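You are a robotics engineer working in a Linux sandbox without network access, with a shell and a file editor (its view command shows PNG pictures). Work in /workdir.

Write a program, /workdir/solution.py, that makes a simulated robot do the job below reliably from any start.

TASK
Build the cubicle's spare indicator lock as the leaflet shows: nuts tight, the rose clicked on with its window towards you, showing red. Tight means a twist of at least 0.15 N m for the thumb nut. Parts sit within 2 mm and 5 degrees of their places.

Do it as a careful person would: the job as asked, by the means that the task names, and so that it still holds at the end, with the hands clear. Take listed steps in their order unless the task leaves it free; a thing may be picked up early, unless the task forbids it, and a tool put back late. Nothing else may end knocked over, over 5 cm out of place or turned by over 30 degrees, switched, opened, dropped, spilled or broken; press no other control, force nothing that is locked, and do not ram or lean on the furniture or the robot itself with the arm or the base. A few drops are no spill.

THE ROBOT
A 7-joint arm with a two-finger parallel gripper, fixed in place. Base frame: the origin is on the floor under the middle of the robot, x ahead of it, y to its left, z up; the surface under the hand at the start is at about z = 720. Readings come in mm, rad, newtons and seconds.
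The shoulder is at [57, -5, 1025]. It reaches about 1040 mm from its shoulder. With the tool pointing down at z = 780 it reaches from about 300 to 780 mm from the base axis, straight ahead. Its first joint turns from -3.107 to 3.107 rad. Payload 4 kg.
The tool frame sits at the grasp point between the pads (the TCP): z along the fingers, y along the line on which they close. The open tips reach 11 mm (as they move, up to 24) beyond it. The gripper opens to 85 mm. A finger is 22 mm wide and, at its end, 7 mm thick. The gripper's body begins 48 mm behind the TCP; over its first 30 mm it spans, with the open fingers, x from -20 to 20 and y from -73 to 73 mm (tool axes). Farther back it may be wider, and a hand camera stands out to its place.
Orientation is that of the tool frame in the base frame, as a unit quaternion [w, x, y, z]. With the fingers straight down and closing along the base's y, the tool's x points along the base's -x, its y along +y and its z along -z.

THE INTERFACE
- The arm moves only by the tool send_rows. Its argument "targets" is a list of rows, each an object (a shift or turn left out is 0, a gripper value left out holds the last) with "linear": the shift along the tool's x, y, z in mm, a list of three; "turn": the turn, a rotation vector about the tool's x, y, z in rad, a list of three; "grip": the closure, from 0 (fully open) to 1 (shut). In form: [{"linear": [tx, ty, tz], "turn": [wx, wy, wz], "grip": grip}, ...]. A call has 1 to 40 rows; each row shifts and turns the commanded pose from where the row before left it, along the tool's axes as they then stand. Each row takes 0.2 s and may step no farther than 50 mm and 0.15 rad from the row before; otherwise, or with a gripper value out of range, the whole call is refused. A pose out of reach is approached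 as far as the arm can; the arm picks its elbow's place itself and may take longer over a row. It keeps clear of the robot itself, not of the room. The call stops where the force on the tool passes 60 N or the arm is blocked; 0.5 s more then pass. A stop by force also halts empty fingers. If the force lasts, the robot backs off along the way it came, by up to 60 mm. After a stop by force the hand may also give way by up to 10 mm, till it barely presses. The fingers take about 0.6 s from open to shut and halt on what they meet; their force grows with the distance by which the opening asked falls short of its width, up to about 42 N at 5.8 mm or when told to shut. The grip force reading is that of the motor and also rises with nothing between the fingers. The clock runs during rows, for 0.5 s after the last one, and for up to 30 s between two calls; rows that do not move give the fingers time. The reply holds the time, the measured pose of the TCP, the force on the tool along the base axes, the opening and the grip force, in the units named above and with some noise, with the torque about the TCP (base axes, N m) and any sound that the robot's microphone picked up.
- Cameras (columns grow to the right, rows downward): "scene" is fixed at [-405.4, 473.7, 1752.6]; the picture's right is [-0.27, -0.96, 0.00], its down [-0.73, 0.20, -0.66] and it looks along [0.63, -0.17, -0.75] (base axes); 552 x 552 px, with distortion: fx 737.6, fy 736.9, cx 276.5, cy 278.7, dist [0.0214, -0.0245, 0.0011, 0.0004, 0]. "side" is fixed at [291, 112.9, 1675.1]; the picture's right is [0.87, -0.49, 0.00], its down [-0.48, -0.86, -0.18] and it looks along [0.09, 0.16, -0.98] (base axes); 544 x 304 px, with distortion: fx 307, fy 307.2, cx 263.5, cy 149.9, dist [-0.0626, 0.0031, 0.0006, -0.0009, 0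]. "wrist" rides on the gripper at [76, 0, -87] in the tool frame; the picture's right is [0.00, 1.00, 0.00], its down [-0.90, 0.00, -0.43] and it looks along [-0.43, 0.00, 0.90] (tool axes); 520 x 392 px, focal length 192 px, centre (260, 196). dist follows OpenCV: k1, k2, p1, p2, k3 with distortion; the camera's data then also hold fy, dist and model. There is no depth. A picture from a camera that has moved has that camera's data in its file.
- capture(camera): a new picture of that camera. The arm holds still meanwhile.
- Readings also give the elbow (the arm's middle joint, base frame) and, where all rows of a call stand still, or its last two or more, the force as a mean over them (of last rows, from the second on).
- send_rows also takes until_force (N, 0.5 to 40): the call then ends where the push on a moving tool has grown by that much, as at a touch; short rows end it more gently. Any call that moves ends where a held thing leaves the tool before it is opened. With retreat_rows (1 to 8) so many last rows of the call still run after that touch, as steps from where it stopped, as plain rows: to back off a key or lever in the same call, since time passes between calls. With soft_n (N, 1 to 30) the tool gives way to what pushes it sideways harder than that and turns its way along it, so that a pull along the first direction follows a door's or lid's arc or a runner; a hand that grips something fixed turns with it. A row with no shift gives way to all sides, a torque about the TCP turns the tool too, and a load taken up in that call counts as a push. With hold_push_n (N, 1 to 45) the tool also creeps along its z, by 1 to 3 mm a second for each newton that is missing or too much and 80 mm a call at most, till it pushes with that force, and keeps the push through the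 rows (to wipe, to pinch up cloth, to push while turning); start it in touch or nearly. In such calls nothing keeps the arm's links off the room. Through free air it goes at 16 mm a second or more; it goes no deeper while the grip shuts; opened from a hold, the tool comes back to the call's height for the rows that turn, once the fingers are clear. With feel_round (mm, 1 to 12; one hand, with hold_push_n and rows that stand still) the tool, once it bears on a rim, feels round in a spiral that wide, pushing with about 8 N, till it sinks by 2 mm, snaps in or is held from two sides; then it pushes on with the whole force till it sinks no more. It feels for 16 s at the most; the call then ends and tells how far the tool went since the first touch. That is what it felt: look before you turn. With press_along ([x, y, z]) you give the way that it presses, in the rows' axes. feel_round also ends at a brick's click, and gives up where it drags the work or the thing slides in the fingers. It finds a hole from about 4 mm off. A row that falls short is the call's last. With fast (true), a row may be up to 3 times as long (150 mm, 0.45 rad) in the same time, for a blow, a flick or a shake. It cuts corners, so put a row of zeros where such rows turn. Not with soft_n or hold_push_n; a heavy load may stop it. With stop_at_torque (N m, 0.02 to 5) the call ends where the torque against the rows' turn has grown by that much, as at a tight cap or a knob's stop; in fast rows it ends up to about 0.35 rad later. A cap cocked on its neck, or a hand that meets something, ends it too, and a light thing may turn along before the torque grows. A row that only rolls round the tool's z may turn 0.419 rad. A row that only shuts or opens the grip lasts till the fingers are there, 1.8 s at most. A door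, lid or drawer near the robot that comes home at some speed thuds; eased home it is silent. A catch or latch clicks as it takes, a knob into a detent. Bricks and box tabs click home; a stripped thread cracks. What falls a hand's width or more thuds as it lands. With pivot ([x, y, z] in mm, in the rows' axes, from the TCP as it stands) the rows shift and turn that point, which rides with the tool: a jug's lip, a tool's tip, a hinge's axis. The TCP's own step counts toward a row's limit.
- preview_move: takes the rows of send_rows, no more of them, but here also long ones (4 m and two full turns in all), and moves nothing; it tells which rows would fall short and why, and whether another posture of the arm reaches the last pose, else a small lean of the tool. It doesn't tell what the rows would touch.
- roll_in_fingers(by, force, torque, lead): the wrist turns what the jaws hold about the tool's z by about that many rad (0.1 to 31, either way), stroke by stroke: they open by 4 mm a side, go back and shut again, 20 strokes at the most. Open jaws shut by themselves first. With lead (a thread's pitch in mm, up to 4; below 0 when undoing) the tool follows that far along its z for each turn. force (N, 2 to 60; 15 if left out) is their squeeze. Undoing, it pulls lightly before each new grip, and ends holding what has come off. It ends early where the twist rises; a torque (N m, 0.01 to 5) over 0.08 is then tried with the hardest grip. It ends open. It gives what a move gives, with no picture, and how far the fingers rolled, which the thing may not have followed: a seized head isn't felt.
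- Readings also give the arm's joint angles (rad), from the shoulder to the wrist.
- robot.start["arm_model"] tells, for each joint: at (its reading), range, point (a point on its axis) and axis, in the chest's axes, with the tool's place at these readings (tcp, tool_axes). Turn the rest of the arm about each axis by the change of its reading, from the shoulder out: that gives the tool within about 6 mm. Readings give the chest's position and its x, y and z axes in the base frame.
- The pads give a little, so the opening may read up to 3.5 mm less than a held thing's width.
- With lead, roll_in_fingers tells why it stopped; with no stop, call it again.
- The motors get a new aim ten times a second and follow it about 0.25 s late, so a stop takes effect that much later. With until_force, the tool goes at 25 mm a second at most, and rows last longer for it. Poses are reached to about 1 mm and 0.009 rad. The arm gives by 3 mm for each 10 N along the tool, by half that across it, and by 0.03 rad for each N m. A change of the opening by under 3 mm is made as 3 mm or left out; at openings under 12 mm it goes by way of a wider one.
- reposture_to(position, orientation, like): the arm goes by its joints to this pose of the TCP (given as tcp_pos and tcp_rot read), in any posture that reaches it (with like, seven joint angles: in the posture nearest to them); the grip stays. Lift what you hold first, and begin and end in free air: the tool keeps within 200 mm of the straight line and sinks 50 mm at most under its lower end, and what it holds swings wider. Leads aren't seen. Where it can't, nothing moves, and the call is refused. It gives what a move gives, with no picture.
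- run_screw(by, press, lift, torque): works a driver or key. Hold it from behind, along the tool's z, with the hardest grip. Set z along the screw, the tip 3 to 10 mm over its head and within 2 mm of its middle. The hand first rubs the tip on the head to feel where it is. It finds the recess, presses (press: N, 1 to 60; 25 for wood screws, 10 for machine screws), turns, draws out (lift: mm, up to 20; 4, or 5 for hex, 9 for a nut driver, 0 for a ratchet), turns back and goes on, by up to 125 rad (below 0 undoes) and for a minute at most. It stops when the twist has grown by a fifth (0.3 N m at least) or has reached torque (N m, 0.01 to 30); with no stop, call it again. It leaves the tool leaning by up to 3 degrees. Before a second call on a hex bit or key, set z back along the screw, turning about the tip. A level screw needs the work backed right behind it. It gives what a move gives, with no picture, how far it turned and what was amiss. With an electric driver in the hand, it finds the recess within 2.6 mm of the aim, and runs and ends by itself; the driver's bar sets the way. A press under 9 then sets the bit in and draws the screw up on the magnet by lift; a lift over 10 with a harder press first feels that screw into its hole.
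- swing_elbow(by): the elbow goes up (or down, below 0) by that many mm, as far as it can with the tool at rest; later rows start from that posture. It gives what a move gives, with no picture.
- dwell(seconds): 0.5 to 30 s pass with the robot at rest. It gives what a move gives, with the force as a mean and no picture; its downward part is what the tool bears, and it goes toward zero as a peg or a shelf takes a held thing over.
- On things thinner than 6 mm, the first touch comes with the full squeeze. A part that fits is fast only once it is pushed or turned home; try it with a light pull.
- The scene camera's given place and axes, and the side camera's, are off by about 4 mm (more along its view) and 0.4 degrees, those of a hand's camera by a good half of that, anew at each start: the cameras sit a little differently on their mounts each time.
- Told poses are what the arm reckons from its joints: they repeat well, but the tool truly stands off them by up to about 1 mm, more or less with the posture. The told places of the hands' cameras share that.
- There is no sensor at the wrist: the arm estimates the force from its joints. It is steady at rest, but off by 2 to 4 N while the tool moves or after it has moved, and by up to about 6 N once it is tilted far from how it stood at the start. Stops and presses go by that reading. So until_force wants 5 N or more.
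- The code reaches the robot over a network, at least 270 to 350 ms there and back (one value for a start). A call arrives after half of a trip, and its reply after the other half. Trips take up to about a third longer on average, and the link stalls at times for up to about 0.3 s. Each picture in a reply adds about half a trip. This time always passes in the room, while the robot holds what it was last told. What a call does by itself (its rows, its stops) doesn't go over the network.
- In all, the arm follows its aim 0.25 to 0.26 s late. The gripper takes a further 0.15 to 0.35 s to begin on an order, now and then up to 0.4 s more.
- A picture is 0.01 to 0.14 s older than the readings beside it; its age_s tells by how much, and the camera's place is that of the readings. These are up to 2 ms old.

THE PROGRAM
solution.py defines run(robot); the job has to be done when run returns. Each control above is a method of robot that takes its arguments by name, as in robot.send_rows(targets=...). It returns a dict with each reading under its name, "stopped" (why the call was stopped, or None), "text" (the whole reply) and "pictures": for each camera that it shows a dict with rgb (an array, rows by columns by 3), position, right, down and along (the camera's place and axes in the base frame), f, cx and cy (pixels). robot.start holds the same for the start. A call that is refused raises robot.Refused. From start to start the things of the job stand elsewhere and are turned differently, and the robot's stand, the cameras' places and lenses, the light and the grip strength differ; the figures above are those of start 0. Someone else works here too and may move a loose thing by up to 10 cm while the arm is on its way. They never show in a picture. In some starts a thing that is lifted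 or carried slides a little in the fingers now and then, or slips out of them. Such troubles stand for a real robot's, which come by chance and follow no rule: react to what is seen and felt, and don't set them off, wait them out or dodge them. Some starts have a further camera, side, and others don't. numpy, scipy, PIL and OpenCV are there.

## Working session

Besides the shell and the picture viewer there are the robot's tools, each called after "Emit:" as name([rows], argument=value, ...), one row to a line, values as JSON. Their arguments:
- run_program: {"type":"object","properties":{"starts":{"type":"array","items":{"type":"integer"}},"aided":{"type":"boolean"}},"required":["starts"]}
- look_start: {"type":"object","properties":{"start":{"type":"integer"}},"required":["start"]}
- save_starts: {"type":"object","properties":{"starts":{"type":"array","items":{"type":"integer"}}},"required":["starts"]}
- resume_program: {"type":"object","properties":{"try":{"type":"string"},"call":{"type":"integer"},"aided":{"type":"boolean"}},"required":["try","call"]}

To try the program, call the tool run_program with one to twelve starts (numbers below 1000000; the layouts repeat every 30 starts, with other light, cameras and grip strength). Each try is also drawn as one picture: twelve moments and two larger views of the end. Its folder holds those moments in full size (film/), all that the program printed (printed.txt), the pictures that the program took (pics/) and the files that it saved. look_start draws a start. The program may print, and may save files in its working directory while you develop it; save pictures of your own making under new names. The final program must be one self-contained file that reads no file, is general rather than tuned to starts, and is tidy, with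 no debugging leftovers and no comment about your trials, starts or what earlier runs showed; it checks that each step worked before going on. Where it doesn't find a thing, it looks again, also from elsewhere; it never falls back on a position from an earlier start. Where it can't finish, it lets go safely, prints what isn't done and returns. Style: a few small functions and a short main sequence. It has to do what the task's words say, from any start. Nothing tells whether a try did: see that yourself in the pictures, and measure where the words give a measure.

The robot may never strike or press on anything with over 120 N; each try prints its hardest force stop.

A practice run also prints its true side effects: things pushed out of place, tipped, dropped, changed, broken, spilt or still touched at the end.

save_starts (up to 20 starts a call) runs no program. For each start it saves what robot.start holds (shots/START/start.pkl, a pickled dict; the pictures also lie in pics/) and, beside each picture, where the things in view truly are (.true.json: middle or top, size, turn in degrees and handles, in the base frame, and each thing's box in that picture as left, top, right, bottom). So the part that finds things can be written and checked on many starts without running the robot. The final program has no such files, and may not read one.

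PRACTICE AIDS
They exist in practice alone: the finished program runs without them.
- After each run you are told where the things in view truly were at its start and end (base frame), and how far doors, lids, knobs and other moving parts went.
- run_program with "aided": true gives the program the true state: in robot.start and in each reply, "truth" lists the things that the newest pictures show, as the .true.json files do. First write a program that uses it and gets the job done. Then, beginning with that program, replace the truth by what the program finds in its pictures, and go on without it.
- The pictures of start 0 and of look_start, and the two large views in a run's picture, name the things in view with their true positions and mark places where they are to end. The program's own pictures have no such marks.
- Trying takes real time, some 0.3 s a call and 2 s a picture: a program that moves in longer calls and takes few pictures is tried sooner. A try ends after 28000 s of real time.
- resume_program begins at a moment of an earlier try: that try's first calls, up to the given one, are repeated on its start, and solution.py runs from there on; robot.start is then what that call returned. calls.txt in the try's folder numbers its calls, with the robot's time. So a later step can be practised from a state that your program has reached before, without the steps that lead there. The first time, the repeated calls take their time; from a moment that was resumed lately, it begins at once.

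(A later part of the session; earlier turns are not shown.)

```bash
cd /workdir && ls && wc -l src/*.py && cat mk.sh && cat src/a_base.py src/b_shape.py src/c_parts.py
```

```text
body.py
calls.py
crops.py
dev.py
edit.py
eng0.py
exp1.py
exp2.py
exp3.py
exp4.py
f1.py
fault.py
fit6.pkl
geo.py
hubfit.py
lib.py
lib0.py
mk.sh
mkresume.py
mont.py
mounts.pkl
ortho.py
pics
rolls.py
runs
seats.py
shots
show.sh
solution.py
src
src_015
src_016
src_021
start0
state.py
summ.py
t1.py
t10.py
t11.py
t12.py
t13.py
t14.py
t15.py
t16.py
t17.py
t18.py
t19.py
t2.py
t20.py
t21.py
t22.py
t23.py
t24.py
t25.py
t26.py
t27.py
t28.py
t29.py
t3.py
t30.py
t30b.py
t31.py
t4.py
t5.py
t6.py
t7.py
t8.py
t9.py
tail.py
up.py
v
  103 src/a_base.py
  123 src/b_shape.py
  155 src/c_parts.py
  157 src/d_vision.py
  139 src/e_search.py
  157 src/f_arm.py
  226 src/g_bench.py
   65 src/h_plan.py
  226 src/i_steps.py
 1351 total
#!/bin/bash
cd /workdir; out=$1; shift; for f in src/[a-z]_*.py "$@"; do cat $f; echo; echo; done | cat -s | awk 'BEGIN{b=0} /^$/{b++;next} {if(b>0){print ""; if($0 ~ /^(def |class |@|# ---)/ && prev !~ /^# ---/ || ($0 ~ /^[A-Z]/ && prev ~ /^ /)) print ""} b=0; print; prev=$0}' > $out
"""Assembles the cubicle's indicator lock in the leaflet's order.

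Lengths are in mm, angles in rad. Poses are 4 x 4 matrices. Each part is found and measured by
matching a model of its edges to the hand camera's pictures.
"""
import copy
from contextlib import suppress
from dataclasses import dataclass
from functools import cache, cached_property
from itertools import islice, product

import cv2
import numpy as np
from numpy.linalg import inv, norm
from scipy.sparse import csr_matrix
from scipy.spatial.transform import Rotation


class Trouble(Exception):
    """A step did not work out."""


# ---------------------------------------------------------------- poses

def spin(vector):
    return Rotation.from_rotvec(vector).as_matrix()


def spin_of(matrix):
    return Rotation.from_matrix(matrix[:3, :3]).as_rotvec()


def pose(place=(0, 0, 0), axes=np.eye(3)):
    m = np.eye(4)
    m[:3, :3], m[:3, 3] = axes, place
    return m


def shift(x=0.0, y=0.0, z=0.0):
    return pose((x, y, z))


def turn(x=0.0, y=0.0, z=0.0):
    return pose(axes=spin((x, y, z)))


def twist(six):
    return pose(six[:3], spin(six[3:]))


def twist_of(m):
    return np.r_[m[:3, 3], spin_of(m)]


def apply(m, points):
    """Maps points by a pose, or by each pose of a stack."""
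    if m.ndim == 2:
        return np.asarray(points) @ m[:3, :3].T + m[:3, 3]
    return points @ m[:, :3, :3].transpose(0, 2, 1) + m[:, None, :3, 3]


def wrap(angle):
    return (angle + np.pi) % (2 * np.pi) - np.pi


def heading(m):
    return np.arctan2(m[..., 1, 0], m[..., 0, 0])


def tilt(m):
    return np.arccos(np.clip(m[..., 2, 2], -1, 1))


def levelled(m):
    return pose(m[:3, 3]) @ turn(z=heading(m))


def apart(a, b):
    """The distance and the angle between two poses."""
    return norm((a - b)[:3, 3]), norm(spin_of(inv(a) @ b))


def blend(known, seen):
    """A pose part of the way to what a single picture shows, or all the way if that is clearly different."""
    way = twist_of(inv(known) @ seen)
    return known @ twist(way * np.clip(norm(way * (1, 1, 1, 25, 25, 25)) - 1, 0.4, 1))


def grid(*axes):
    return np.stack(np.meshgrid(*axes, indexing="ij"), -1).reshape(-1, len(axes)).astype(float)


def round_about(count):
    return np.arange(count) * 2 * np.pi / count


def second(pair):
    return pair[1]


DOWN = turn(x=np.pi)


# ---------------------------------------------------------------- shapes

GREY, BRASS, RED, BLUE, GREEN, EDGES = range(6)


class Shape:
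    """Boxes and upright cylinders, with points sampled along the edges that show."""

    def __init__(self):
        self.boxes, self.cylinders, self.guards, self.spots = [], [], [], np.zeros((0, 4))
        self.points, self.tangents = np.zeros((0, 3)), np.zeros((0, 3))

    @staticmethod
    def steps(length):
        count = max(2, int(length / 1.3))
        return (np.arange(count) + 0.5) / count

    def edge(self, points, tangents):
        self.points, self.tangents = np.vstack([self.points, points]), np.vstack([self.tangents, tangents])
        return self

    def line(self, a, b):
        way = np.subtract(b, a)
        t = self.steps(norm(way))[:, None]
        return self.edge(a + t * way, 0 * t + way / norm(way))

    def arc(self, x, y, r, z, start=0.0, span=2 * np.pi):
        a = start + span * self.steps(r * span)
        return self.edge(np.c_[x + r * np.cos(a), y + r * np.sin(a), z + 0 * a], np.c_[-np.sin(a), np.cos(a), 0 * a])

    def loop(self, corners, z):
        for a, b in zip(corners, corners[1:] + corners[:1]):
            self.line((*a, z), (*b, z))
        return self

    def rect(self, x0, x1, y0, y1, z):
        return self.loop([(x0, y0), (x1, y0), (x1, y1), (x0, y1)], z)

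    def solid(self, x0, x1, y0, y1, z0, z1):
        self.boxes.append(np.sort([[x0, y0, z0], [x1, y1, z1]], axis=0))
        return self

    def box(self, x0, x1, y0, y1, z0, z1):
        for x, y in (x0, y0), (x0, y1), (x1, y0), (x1, y1):
            self.line((x, y, z0), (x, y, z1))
        return self.solid(x0, x1, y0, y1, z0, z1).rect(x0, x1, y0, y1, z0).rect(x0, x1, y0, y1, z1)

    def rod(self, x, y, r, z0, z1):
        self.cylinders.append((x, y, r, z0, z1))
        return self

    def cylinder(self, x, y, r, z0, z1):
        return self.rod(x, y, r, z0, z1).arc(x, y, r, z0).arc(x, y, r, z1)

    def guard(self, x, y, r, z0, z1):
        """A cylinder that is in the fingers' way but hides nothing."""
        self.guards.append((x, y, r, z0, z1))
        return self

    def paint(self, colour, xs, ys, zs):
        """Notes spots within the shape at which it shows a colour."""
        self.spots = np.vstack([self.spots, grid(xs, ys, zs, [colour])])
        return self

    @cached_property
    def middle(self):
        return (self.points.min(0) + self.points.max(0)) / 2

    @cached_property
    def radius(self):
        return norm(self.points - self.middle, axis=1).max()

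    def outline(self, eyes, every=1):
        """Edge points and their directions, as seen from each of the eyes."""
        points, tangents = [np.tile(self.points[::every], (len(eyes), 1, 1))], [self.tangents[::every]]
        for x, y, r, z0, z1 in self.cylinders:
            dx, dy, t = eyes[:, :1] - x, eyes[:, 1:2] - y, self.steps((z1 - z0) / every)
            for side in -1, 1:
                a = np.arctan2(dy, dx) + side * np.arccos(r / np.maximum(r, np.hypot(dx, dy))) + 0 * t
                points.append(np.stack([x + r * np.cos(a), y + r * np.sin(a), z0 + (z1 - z0) * t + 0 * a], -1))
                tangents.append(np.tile([0, 0, 1.0], (len(t), 1)))
        return np.concatenate(points, 1), np.vstack(tangents)

    def hides(self, points, eye, skin=0.06):
        """Whether a solid lies between each point and the eye."""
        ray = eye - points + 1e-7
        hidden = np.zeros(ray.shape[:-1], bool)
        for low, high in self.boxes:
            enter, leave = 0, 1
            for k in range(3):
                a, b = (low[k] + skin - points[..., k]) / ray[..., k], (high[k] - skin - points[..., k]) / ray[..., k]
                enter, leave = np.maximum(enter, np.minimum(a, b)), np.minimum(leave, np.maximum(a, b))
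            hidden |= enter < leave
        flat = (ray[..., :2] ** 2).sum(-1)
        for x, y, r, z0, z1 in self.cylinders:
            q = points[..., :2] - (x, y)
            middle = -(q * ray[..., :2]).sum(-1) / flat
            half = np.sqrt((middle ** 2 - ((q ** 2).sum(-1) - (r - skin) ** 2) / flat).clip(0))
            a, b = (z0 + skin - points[..., 2]) / ray[..., 2], (z1 - skin - points[..., 2]) / ray[..., 2]
            hidden |= (np.maximum(middle - half, np.minimum(a, b)).clip(0)
                       < np.minimum(middle + half, np.maximum(a, b)).clip(max=1))
        return hidden

    def distance(self, points):
        """From each point to the nearest solid, below zero inside."""
        gaps = [abs(points - (low + high) / 2) - (high - low) / 2 for low, high in self.boxes]
        gaps += [np.stack([norm(points[..., :2] - (x, y), axis=-1) - r,
                           abs(points[..., 2] - (z0 + z1) / 2) - (z1 - z0) / 2], -1)
                 for x, y, r, z0, z1 in self.cylinders + self.guards]
        return np.min([norm(g.clip(0), axis=-1) + g.max(-1).clip(max=0) for g in gaps], axis=0)




def clearance(points, things):
    """From each point to the nearest of the things, which are pairs of a shape and its pose."""
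    least = np.full(len(points), 99.0)
    for shape, at in things:
        local = apply(inv(at), points)
        near = norm(local - shape.middle, axis=1) < shape.radius + 60
        if near.any():
            least[near] = np.minimum(least[near], shape.distance(local[near]))
    return least
def case_shape():
    s = Shape().box(-85, 85, -43, 43, 0, 10).solid(-65, 65, -28, 28, 10, 14).solid(-65, -62.1, -28, 28, 10, 27.7)
    half = [(62.1, 8.6), (65, 8.6), (65, 28), (-65, 28)]
    s.loop(half + [(x, -y) for x, y in half[::-1]] + [(62.1, -25.1), (-62.1, -25.1), (-62.1, 25.1), (62.1, 25.1)], 27.7)
    s.cylinder(-14, 0, 10, 14, 17.8).arc(-14, 0, 6.3, 17.8)
    for k in -1, 1:
        s.solid(-65, 65, 25.1 * k, 28 * k, 10, 27.7).solid(62.1, 65, 8.6 * k, 28 * k, 10, 27.7)
        s.box(22, 28, 8.4 * k, 11.9 * k, 14, 21).rod(-36, 9 * k, 2, 14, 22)
        s.cylinder(53 * k, 16 * k, 4.5, 14, 27.9).rod(53 * k, 16 * k, 2.5, 27.9, 41)
    return s.paint(GREY, (-80, -30, 30, 80), (-38, 0, 38), [9])


def block_shape():
    s = Shape().box(-5.95, 5.95, -14.95, 14.95, 0, 12.8).box(5.7, 11.3, -2.9, 2.9, 5, 12.6)
    s.paint(GREY, (-4, 4), (-13, -4, 4, 13), (2, 11)).paint(GREY, [9], [0], [9])
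    return s.arc(0, 9, 2.25, 12.8).arc(0, -9, 2.25, 12.8)


def hub_shape():
    s = Shape().cylinder(0, 0, 5.75, 0.4, 4.2).cylinder(0, 0, 8.95, 4.2, 7.6).rod(0, 0, 7.85, 7.6, 17.7)
    s.arc(0, 0, 7.85, 7.6).rod(0, 0, 6.9, 17.7, 18.45).arc(0, 0, 7.2, 18.55).rect(-3.1, 3.1, -3.1, 3.1, 18.8)
    s.paint(BRASS, (-4.5, 4.5), (-4.5, 4.5), (6, 11, 16)).paint(BRASS, (11, 14, 18), (-2.8, 2.8), [6.3])
    return s.box(8, 20.4, -4.5, 4.5, 5, 7.7).cylinder(16.4, 0, 2.1, 7.7, 12.5)


def bar_shape():
    s = Shape().box(-22.1, 40.9, -7.8, 7.8, 0, 13).box(-41.15, -22.1, -10, 10, 9.2, 13.25)
    return s.rect(-38.3, -32.2, -5.9, 5.9, 13.25).paint(GREY, (-27, -15, 0, 20, 38), (-6, 6), (9, 12))


def cover_shape():
    s = Shape().solid(-65, 65, -28, 28, 0, 2).rect(-65, 65, -28, 28, 2).arc(-14, 0, 8.5, 2)
    s.paint(GREY, (-61, -30, 0, 30, 61), (-24, 24), [1]).guard(-14, 0, 20.6, 2, 4.6)
    return s.arc(53, 16, 3, 2).arc(-53, -16, 3, 2).arc(-14, 0, 18.1, 4.6).arc(-14, 0, 20.6, 4.6)


def nut_shape():
    s = Shape().cylinder(0, 0, 10, 0, 12).arc(0, 0, 2.6, 12).arc(0, 0, 2.6, 0)
    return s.paint(BRASS, (-5.5, 5.5), (-5.5, 5.5), (2, 6, 10))


def disc_shape():
    s = Shape().cylinder(0, 0, 17, 10, 18).line((-17, 0, 18), (17, 0, 18)).box(-3, 3, -3, 3, 0, 10)
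    return s.paint(RED, (-10, 0, 10), (-10, -4), [17]).paint(BLUE, (-10, 0, 10), (4, 10), [17])


def rose_shape():
    s = Shape().cylinder(0, 0, 24, 0, 12.6).rod(0, 0, 22.5, 12.6, 14.2).arc(0, 0, 22.5, 14.2)
    s.paint(GREY, (-15, 15), (-15, 0, 15), (3, 12))
    start, span = np.radians(-129), np.radians(78)
    for _ in range(3):  # the window alone tells the turn, so it counts threefold
        s.arc(0, 0, 7.6, 14.2, start, span).arc(0, 0, 16.2, 14.2, start, span)
        for a in start, start + span:
            s.line(*[(r * np.cos(a), r * np.sin(a), 14.2) for r in (7.6, 16.2)])
    return s


def board_shape():
    """The work board with its rests, and the table under it."""
    s = Shape().solid(-289, 289, -133.5, 133.5, -9, 0).rect(-288.7, 288.7, -133.3, 133.3, 0).solid(-700, 700, -180, 400, -60, -9)
    return s.solid(-60, 60, -98, -52, 0, 8).rod(-220, -65, 11.5, 0, 5).rod(145, 10, 11.5, 0, 12.5)


def tip_depth(gap):
    """How far the fingertips reach beyond the TCP at this opening."""
    return np.sqrt(56 ** 2 - (gap / 2 - 6) ** 2) - 31.9


def finger_shape(gap):
    """What hides things from the hand camera, in the tool frame."""
    s, tip = Shape().solid(-35, 35, -45, 45, -140, -48), tip_depth(gap)
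    for k in -1, 1:
        s.solid(-12, 12, k * (gap / 2 + 0.5), k * (gap / 2 + 10), tip - 40, tip + 1)
        s.solid(-21, 21, k * max(gap / 2 - 6, 8), k * (gap / 2 + 40), -70, tip - 36)
    return s


def pad_shape():
    """The edges of the wide open pads, in the tool frame."""
    s = Shape()
    for k in -1, 1:
        s.line((11, 49.3 * k, -24), (11, 49.3 * k, 8)).line((11, 44.25 * k, -24), (11, 44.25 * k, 5))
        s.line((-10.75, 42.6 * k, -24), (-10.75, 42.6 * k, 5.5)).line((-5, 42.6 * k, 11.5), (5, 42.6 * k, 11.5))
        s.line((11, 44.6 * k, -25.75), (11, 48.3 * k, -25.75)).line((11, 44.6 * k, 8.75), (11, 48.3 * k, 8.75))
    return s


@cache
def hand_points(*gaps):
    """Points on the hand and wrist, with the fingers at each of these openings, in the tool frame."""
    points = [grid((45, 70, 98), (0, 45), (-72, -100, -125)), grid((-40, 0, 40), (0, 45), (-120, -190, -260, -340))]
    for gap in gaps:
        y, tip = gap / 2, tip_depth(gap)
        points += [grid(np.linspace(-11, 11, 7), (y, y + 3.4, y + 6.8), tip - np.array([0, 3, 6, 10, 16, 24]))]
        points += [grid((-8, 0, 8), [y + 3 + 0.4 * up], [tip - up]) for up in (13, 19, 26, 37)]
        points += [grid((-20, 0, 20), (0, 20, y + 31), (-35, -48, -78))]
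    return np.vstack([np.vstack(points) * (1, side, 1) for side in (-1, 1)])


@dataclass(eq=False)
class Part:
    name: str
    shape: Shape
    seat: tuple  # where it belongs, in the case's frame
    depth: float  # from where it first meets what takes it, down to its seat
    slack: float  # how far above its seat it may be let go
    holds: list  # for each: the point to grip, the width there, and the turns about z of the grip
    at: np.ndarray = None  # where it was last seen
    decoys: tuple = ()  # places where a close look didn't show it
    misses: tuple = ()  # poses of the tool in which a grip on it failed
    refuge: np.ndarray = None  # where to put it down if need be
    fast: bool = False  # whether it was felt to tighten or heard to click
    fitted: bool = False

    @property
    def certain(self):
        """The likeness above which a find is trusted. Hub and nuts look much alike."""
        return 0.4 if self.shape in (HUB, NUT) else 0.3

    @cached_property
    def grasps(self):
        """Poses of the tool in the part's frame, with the widths gripped and how awkward they are."""
        leans, sides, bites = np.radians([0, 8, 15, 23, 32, 41, 50, 65, 80, 95]), (0, 2, 4, 6, 8), (5, 3, 1.5, 8, 11)
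        poses, widths, costs = [], [], []
        for rank, (point, width, yaws) in enumerate(self.holds):
            turns = shift(*point) @ np.array([turn(z=yaw) for yaw in yaws])
            for lean, side, bite in product({*leans, *-leans}, {*sides, *np.negative(sides)}, bites):
                poses += list(turns @ turn(y=lean) @ shift(side, 0, tip_depth(width) - bite) @ DOWN)
                costs += [0.5 * rank + 0.8 * abs(lean) + 0.03 * abs(side) + 0.02 * abs(bite - 5) + 0.5 * (bite < 2)] * len(yaws)
                widths += [width] * len(yaws)
        return np.array(poses), np.array(widths), np.array(costs)


def lock_parts():
    """In the leaflet's order. Seated, all are turned like the case."""
    ways, all_round = round_about(2), round_about(24)
    return [
        Part("click block", block_shape(), (-36, 0, 14), 9, 6.3, [((0, 0, 10), 30, ways), ((2.7, 0, 10), 17.3, ways + np.pi / 2)]),
        Part("crank hub", HUB, (-14, 0, 14), 4, 1.8, [((0, 0, 15), 15.6, all_round)]),
        Part("latch bar", bar_shape(), (37.75, 0, 14), 14, 4, [((-1, 0, 11), 15.8, ways)]),
        Part("cover", COVER, (0, 0, 28), 14, 7, [((x, 0, -0.5), 56, ways) for x in (0, -25, 25, -48, 48)]),
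        Part("left nut", NUT, (-53, -16, 36), 6, 2, [((0, 0, 6.5), 20, all_round)]),
        Part("right nut", NUT, (53, 16, 36), 6, 2, [((0, 0, 6.5), 20, all_round)]),
        Part("disc", DISC, (-14, 0, 23), 10, 6, [((0, 0, 15), 34, all_round)]),
        Part("rose", ROSE, (-14, 0, 30), 12, 3.2, [((0, 0, 7), 48, all_round)])]


CASE, HUB, COVER, NUT = case_shape(), hub_shape(), cover_shape(), nut_shape()
DISC, ROSE, BOARD, PADS = disc_shape(), rose_shape(), board_shape(), pad_shape()
LEAFLET, LEAFLET_PLACE = Shape().box(-350, 350, 0, 60, -20, 320), shift(0, 134, -9) @ turn(x=-np.pi / 6)
BOARD_HEIGHT = 729
NUT_TORQUE = 0.23  # N m: well over the 0.15 asked, and under what makes the fingers slip
TOLD_MOUNT = shift(75.8, 0, -86.65) @ turn(y=-0.4447) @ turn(z=np.pi / 2)
```

```bash
cd /workdir && cat src/d_vision.py src/e_search.py
```

```text
# ---------------------------------------------------------------- fitting shapes to pictures

REACHES = 3, 3, 2, 2, 2, 1.5, 1.5, 1, 1  # in pixels: how far each round of a fit looks for edges


def hues(rgb):
    """For each pixel, as logarithms: red over green, blue over green, and green."""
    r, g, b = np.log(cv2.GaussianBlur(rgb.astype(np.float32), (0, 0), 0.8) + 8).transpose(2, 0, 1)
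    return np.dstack([r - g, b - g, g])


def colours(hue):
    """How surely each pixel is GREY, BRASS, RED, BLUE and GREEN."""
    def above(value, limit):
        return (0.5 + (value - limit) / 0.14).clip(0, 1)
    r, b = hue[..., 0], hue[..., 1]
    red, blue = above(r, 0.45) * above(b, -0.3), above(b, 0.45)
    brass, green = above(-b, 0.36) * above(r, -0.15), above(-r, 0.22) * (1 - blue)
    return np.array([1 - np.max([brass, red, blue, green], axis=0), brass, red, blue, green])


class View:
    """A picture, with the poses of its camera and of the tool."""

    def __init__(self, picture, mount=TOLD_MOUNT, gap=85.0):
        axes = Rotation.from_matrix(np.c_[picture["right"], picture["down"], picture["along"]]).as_matrix()
        self.tool = pose(picture["position"], axes) @ inv(TOLD_MOUNT)
        self.camera, self.fingers = self.tool @ mount, finger_shape(gap)
        self.rgb, self.f, self.maps = picture["rgb"], picture["f"], {}
        self.centre = np.array([picture["cx"], picture["cy"]]) - 0.5
        light = (self.rgb.astype(np.float32) + 4) ** 1.8
        sharp, gain = cv2.GaussianBlur(light, (0, 0), 0.6), cv2.GaussianBlur(light, (0, 0), 4) ** -0.72 / 115
        self.slopes = cv2.Scharr(sharp, -1, 1, 0) * gain, cv2.Scharr(sharp, -1, 0, 1) * gain

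    @cached_property
    def colours(self):
        return colours(hues(self.rgb))

    def layers(self, coarse):
        """Maps of the colours, then of the edges in eight directions, shrunk by that factor."""
        if coarse not in self.maps:
            (gx, gy), angles, brush = self.slopes, np.arange(8) * np.pi / 8, np.ones((2 * coarse + 1,) * 2)
            total = (gx ** 2 + gy ** 2).sum(-1) + 1e-6
            edges = [((gx * np.cos(a) + gy * np.sin(a)) ** 2).sum(-1) ** 2 / total / (total + 0.25) for a in angles]
            edges = [cv2.GaussianBlur(cv2.dilate(e, brush), (0, 0), 0.8 * coarse) for e in edges]
            self.maps[coarse] = np.array([layer[::coarse, ::coarse] for layer in (*self.colours, *edges)], np.float32)
        return self.maps[coarse]

    @cached_property
    def busy(self):
        """Where edges run in crossing directions, as round a part and not along a table's edge."""
        gx, gy = self.slopes
        xx, xy, yy = (gx * gx).sum(-1), (gx * gy).sum(-1), (gy * gy).sum(-1)
        xx, xy, yy = (cv2.GaussianBlur(a * (xx + yy) / ((xx + yy) ** 2 + 0.3), (0, 0), 6) for a in (xx, xy, yy))
        return (14 * (xx + yy - np.hypot(xx - yy, 2 * xy)) - 0.5).clip(0, 1)

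    def pixels(self, local):
        return self.centre + self.f * local[..., :2] / local[..., 2:].clip(1)

    def project(self, points):
        return self.pixels(apply(inv(self.camera), points))

    def shows(self, points, others=()):
        """Whether each point lies in the picture, behind neither the fingers nor other things."""
        uv = self.project(points)
        seen = (uv > 4).all(-1) & (uv < np.array(self.rgb.shape[1::-1]) - 5).all(-1)
        for shape, at in [(self.fingers, self.tool), *others]:
            seen &= ~shape.hides(apply(inv(at), points), apply(inv(at), self.camera[:3, 3]))
        return seen

    def outline(self, shape, poses, others=(), every=1):
        """For each pose: edge points (camera frame), their pixels and normals, and which show."""
        local = inv(self.camera) @ poses
        eyes = inv(local)[:, :3, 3]
        points, tangents = shape.outline(eyes, every)
        seen = ~shape.hides(points, eyes[:, None]) & self.shows(apply(poses, points), others)
        near = apply(local, points)
        uv = self.pixels(near)
        along = self.pixels(apply(local, points + 0.1 * tangents)) - uv
        return near, uv, along[..., ::-1] * (1, -1) / (norm(along, axis=-1, keepdims=True) + 1e-9), seen

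    def nearest_edges(self, uv, normals, reach):
        """How far along its normal the likeliest edge lies from each pixel, and how clear it is."""
        steps = np.arange(-np.ceil(2.5 * reach), np.ceil(2.5 * reach) + 0.1, 0.25)
        nx, ny = normals.T.astype(np.float32)[..., None]
        lines = [(uv[:, :1] + side * ny + steps * nx, uv[:, 1:] - side * nx + steps * ny) for side in (-0.7, 0.7)]
        gx, gy = (sum(cv2.remap(slope, *np.float32(line), cv2.INTER_CUBIC) for line in lines) / 2 for slope in self.slopes)
        across = ((gx * nx[..., None] + gy * ny[..., None]) ** 2).sum(-1)
        total, slope = (gx ** 2 + gy ** 2).sum(-1) + 1e-6, np.sqrt(across)
        before, here, after = slope[:, :-2], slope[:, 1:-1], slope[:, 2:]
        clear = ((here >= before) & (here > after)) * ((across / total) ** 2 * across / (across + 0.12))[:, 1:-1]
        best = np.arange(len(uv)), (clear * np.exp(-0.5 * (steps[1:-1] / reach) ** 2)).argmax(1)
        fine = (before - after)[best] / np.minimum((before - 2 * here + after)[best], -1e-6)
        return steps[1:-1][best[1]] + 0.125 * fine.clip(-1, 1), clear[best]

    def match(self, shape, at, reach, others=()):
        """Edge offsets, their weights, and how twists of the shape and the camera change them."""
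        near, uv, normals, seen = (a[0] for a in self.outline(shape, at[None], others))
        if not seen.any():
            return np.zeros(0), np.zeros(0), np.zeros((0, 12))
        near, uv, normals = near[seen], uv[seen], normals[seen]
        offsets, clear = self.nearest_edges(uv, normals, reach)
        pull = np.c_[normals, -(normals * near[:, :2]).sum(1) / near[:, 2]] * self.f / near[:, 2:]
        own = inv(at) @ self.camera
        own_pull = pull @ own[:3, :3].T
        rates = np.c_[own_pull, np.cross(apply(own, near), own_pull), -pull, -np.cross(near, pull)]
        return offsets, clear / (1 + (offsets / (0.6 * reach)) ** 2) ** 2, rates


def matches(views, shape, at, reach, others=()):
    return [np.concatenate(a) for a in zip(*(view.match(shape, at, reach, others) for view in views))]


def agreement(views, shape, at, others=()):
    """From 0 to 1: how far the pictures bear out the shape's edges, whichever way these run."""
    _, weights, rates = matches(views, shape, at, 1.5, others)
    rates = rates[:, :3]
    shares = np.linalg.solve(rates.T @ rates + np.eye(3), rates.T @ (weights[:, None] * rates))
    return np.sqrt(max(0, np.linalg.eigvals(shares).real.min()) * weights.sum() / (len(weights) + 5))


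def fit(views, shape, guess, spread, reaches=REACHES, others=(), frame=np.eye(4)):
    """The pose that lays the shape's edges on the pictures'.

    spread: how far it may be from the guess, along and about the axes of frame (given in the shape's)."""
    at, stiffness = guess, 1 / np.array(spread, float) ** 2
    carry = np.array([twist_of(frame @ twist(1e-4 * e) @ inv(frame)) for e in np.eye(6)]).T / 1e-4
    for reach in reaches:
        offsets, weights, rates = matches(views, shape, at, reach, others)
        rates = rates[:, :6] @ carry
        pulls = rates.T @ (weights * offsets) - stiffness * twist_of(inv(guess @ frame) @ at @ frame)
        step = np.linalg.solve(rates.T @ (weights[:, None] * rates) + np.diag(stiffness), pulls)
        at = at @ frame @ twist(step) @ inv(frame)
    return at


def best_fit(views, shape, guesses, spread, others=()):
    """Of the fits from each of the guesses, the one that agrees best, and how well."""
    fits = [fit(views, shape, guess, spread, others=others) for guess in guesses]
    return max(((at, agreement(views, shape, at, others)) for at in fits), key=second)


def fit_mount(views, shape, at):
    """The camera's pose on the tool, from views all round a level thing and from the open pads."""
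    stiffness = 1 / np.array([50, 50, 50, 0.005, 0.005, 1, 3, 3, 4, 0.005, 0.005, 0.005]) ** 2
    mount, total, pad_views = TOLD_MOUNT, np.zeros(12), [copy.copy(view) for view in views]
    for reach, pads in [(reach, 0) for reach in (8, 8, 6, 6, 4, 4, 3, 2, 1.5, 1)] + [(reach, 1) for reach in (2, 2, 1.5, 1, 1, 1)]:
        for view, pad_view in zip(views, pad_views):
            view.camera, pad_view.camera, pad_view.fingers = view.tool @ mount, mount, Shape()
        offsets, weights, rates = matches(pad_views, PADS, np.eye(4), reach)
        of_pads = offsets, pads * weights, rates * np.repeat([0, 1], 6)
        offsets, weights, rates = (np.concatenate(a) for a in zip(of_pads, matches(views, shape, at, reach)))
        weights = weights / reach ** 2
        step = np.linalg.solve(rates.T @ (weights[:, None] * rates) + np.diag(stiffness),
                               rates.T @ (weights * offsets) - stiffness * total)
        at, mount, total = at @ twist(step[:6]), mount @ twist(step[6:]), total + step
    return at, mount
# ---------------------------------------------------------------- searching pictures for shapes

def even_turns(count):
    """Orientations spread evenly over all there are."""
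    s = np.arange(count) + 0.5
    a, b, r = 2 * np.pi * s / np.sqrt(2), 2 * np.pi * s / 1.533751168755204, s / count
    halves = np.sqrt(r) * [np.sin(a), np.cos(a)], np.sqrt(1 - r) * [np.sin(b), np.cos(b)]
    return Rotation.from_quat(np.vstack(halves).T).as_matrix()


@cache
def resting_turns(shape):
    """Some thousands of orientations in which the shape may lie: none that holds its middle high."""
    def low(turns):
        heights = ((shape.middle - shape.points[::3]) @ turns[:, 2].T).max(0)
        return turns[heights < heights.min() + 14]
    return low(even_turns(4000 * 4000 // len(low(even_turns(4000)))))


UPRIGHT = spin(np.outer(round_about(90), (0, 0, 1)))
LEVEL, LOOSE = [5, 5, 2, 0.01, 0.01, 0.2], [5, 5, 5, 0.3, 0.3, 0.3]


def sums(view, layer, uv, seen, steps, coarse=1):
    """For each pose and each step across the picture: the sum of the layers under the pose's points."""
    layers, uv, steps = view.layers(coarse), (uv / coarse).round(), (steps / coarse).round().astype(np.int32)
    _, height, width = layers.shape
    cells = (layer * height + uv[..., 1]) * width + uv[..., 0]
    cells, columns = np.unique(cells[seen].astype(np.int32), return_inverse=True)
    counts = csr_matrix((np.ones(len(columns), np.float32), (np.nonzero(seen)[0], columns)), (len(uv), len(cells)))
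    return np.hstack([counts @ layers.take(cells[:, None] + some @ (1, width), mode="clip")
                      for some in np.array_split(steps, len(steps) // 50 + 1)])


def colour_sums(view, shape, poses, others, steps):
    spots = apply(poses, shape.spots[:, :3])
    seen = view.shows(spots, others)
    return sums(view, shape.spots[:, 3], view.project(spots), seen, steps), seen.sum(1, keepdims=True)


def brass_overlap(view, shape, at, others):
    """The area common to the shape and the brass around it in the picture, and the area of either."""
    across, eye = np.linspace(-1, 1, 41) * (shape.radius + 8), view.camera[:3, 3]
    patch = apply(at, shape.middle) + grid(across, across, [0]) @ view.camera[:3, :3].T
    patch = patch[view.shows(patch, others)]
    inside = shape.hides(apply(inv(at), 2 * patch - eye), apply(inv(at), eye))
    x, y = view.project(patch).round().astype(int).T
    return np.minimum(view.colours[BRASS, y, x], inside).sum(), np.maximum(view.colours[BRASS, y, x], inside).sum()


def likeness(views, shape, at, others=()):
    """How well the pictures bear out the shape's edges and colours at this pose, from 0 to 1."""
    edges = agreement(views, shape, at, others)
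    if BRASS in shape.spots[:, 3]:
        common, either = np.sum([brass_overlap(view, shape, at, others) for view in views], axis=0)
        return np.sqrt(edges) * common / (either + 1)
    hits, count = np.sum([colour_sums(view, shape, at[None], others, np.zeros((1, 2))) for view in views], axis=0)
    return edges * hits.sum() / max(1, count.sum())


def rough_poses(views, shape, place, turns, others, keep, coarse):
    """The likeliest of these orientations, each with the shape's middle moved to the best spot near place."""
    poses = np.tile(np.eye(4), (len(turns), 1, 1))
    poses[:, :3, :3], poses[:, :3, 3] = turns, place - turns @ shape.middle
    count = np.ceil((3 + shape.radius // 8) / coarse)
    reach = 2 * coarse * np.arange(-count, count + 1)
    moves, totals = grid(reach, reach, (-9, -4.5, 0, 4.5)), [0, 1, 0, 1]
    for view in views:
        steps = view.project(place + moves) - view.project(place)
        _, uv, normals, seen = view.outline(shape, poses, others, every=len(shape.points) // 70 + 1)
        layer = EDGES + np.round(np.arctan2(normals[..., 1], normals[..., 0]) * 8 / np.pi) % 8
        edges = sums(view, layer, uv, seen, steps, coarse), seen.sum(1, keepdims=True)
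        totals = [a + b for a, b in zip(totals, edges + colour_sums(view, shape, poses, others, steps))]
    score, found = totals[0] / totals[1] * totals[2] / totals[3], []
    for i in np.argsort(-score.max(1)):
        if all(np.trace(at[:3, :3].T @ turns[i]) < 2.8 for at in found):
            found.append(shift(*moves[score[i].argmax()]) @ poses[i])
            if len(found) == keep:
                break
    return found


def search(views, shape, place, upright, others, solids):
    """The best pose with the shape's middle near place and the shape resting on any solids given, and its likeness."""
    views = sorted((view for view in views if view.shows(place[None]).all()),
                   key=lambda view: norm(view.camera[:3, 3] - place))[:4]
    if not views:
        return None, 0
    turns, spread, keep = (UPRIGHT, LEVEL, 3) if upright else (resting_turns(shape), LOOSE, 14)
    middle, coarse = pose(shape.middle), 1 if upright or shape.radius < 24 else 2

    def polished(at, reaches=(4, 4)[:2 * coarse - 2] + (3, 2, 1.5, 1, 1)):
        at = fit(views, shape, at, spread, reaches, others, middle)
        points = apply(at, shape.points)
        rests = not solids or clearance(points, solids).min() < 4.5 and clearance(points, solids[:1]).min() > -4.5
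        upside_down = tilt(at) > 2.2 and shape is not NUT
        return at, rests * likeness(views, shape, at, others) * (1 - 0.15 * upside_down)

    best, _ = max(map(polished, rough_poses(views, shape, place, turns, others, keep, coarse)), key=second)
    twins = [np.eye(4), turn(z=np.pi)] + [turn(x=np.pi), turn(y=np.pi)] * (not upright)
    return max((polished(best @ middle @ twin @ inv(middle), (2, 2, 1.5, 1.5, 1, 1, 1)) for twin in twins), key=second)


def likely_places(views, board, shape, others):
    """The spots on and around the board that show most of the shape's colours, best first."""
    us, vs = np.arange(-402, 403, 3), np.arange(-162, 130, 3)
    cells, own = grid(us, vs, [2]), np.unique(shape.spots[:, 3]).astype(int)
    points, beside = apply(board, cells), (abs(cells[:, :2]) > (286, 131)).any(1)
    total, count = np.zeros(len(cells)), np.full(len(cells), 0.3)
    for view in views:
        x, y = view.project(points).round().astype(int).T
        seen = view.shows(points) & (y < view.centre[1] + 8)
        count[seen] += 1
        seen[seen] = view.shows(points[seen], others)
        x, y = x[seen], y[seen]
        total[seen] += view.colours[own[:, None], y, x].max(0) * np.where(beside[seen] & (GREY in own), view.busy[y, x], 1)
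    total[clearance(points + (0, 0, 3), others) < 7] = 0
    share = cv2.GaussianBlur((total / count).reshape(len(us), -1), (0, 0), shape.radius / 8, borderType=cv2.BORDER_CONSTANT).ravel()
    while share.max() > 0.05:
        best = points[share.argmax()]
        share[norm(points - best, axis=1) < 0.7 * shape.radius + 9] = 0
        yield best + (0, 0, shape.middle[2] - 2)


def board_in(picture, height):
    """The pose of the green board's top, with y away from the robot, or None unless all of it shows."""
    span = np.arange(-1200, 1201, 3)
    ray = grid(span, span, [height]).reshape(len(span), -1, 3) - picture["position"]
    uv = ray @ np.c_[picture["right"], picture["down"]] / (ray @ picture["along"]).clip(1)[..., None]
    bend = 1 + picture.get("dist", [0])[0] * (uv ** 2).sum(-1, keepdims=True).clip(max=2)
    uv = uv * bend * picture["f"] + (picture["cx"] - 0.5, picture["cy"] - 0.5)
    green = colours(hues(cv2.remap(picture["rgb"], uv.astype(np.float32), None, cv2.INTER_LINEAR)))[-1] > 0.5
    green = cv2.morphologyEx(green.astype(np.uint8), cv2.MORPH_OPEN, np.ones((5, 5)))
    for contour in cv2.findContours(green.T.copy(), cv2.RETR_EXTERNAL, cv2.CHAIN_APPROX_SIMPLE)[0]:
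        middle, size, degrees = cv2.minAreaRect(contour)
        if (abs(np.sort(size) * 3 / (267, 577) - 1) < 0.08).all():
            at = shift(*(np.array(middle) * 3 - 1200), height) @ turn(z=np.radians(degrees + 90 * (size[0] < size[1])))
            return at if at[:2, 1] @ at[:2, 3] > 0 else at @ turn(z=np.pi)
    return None
```

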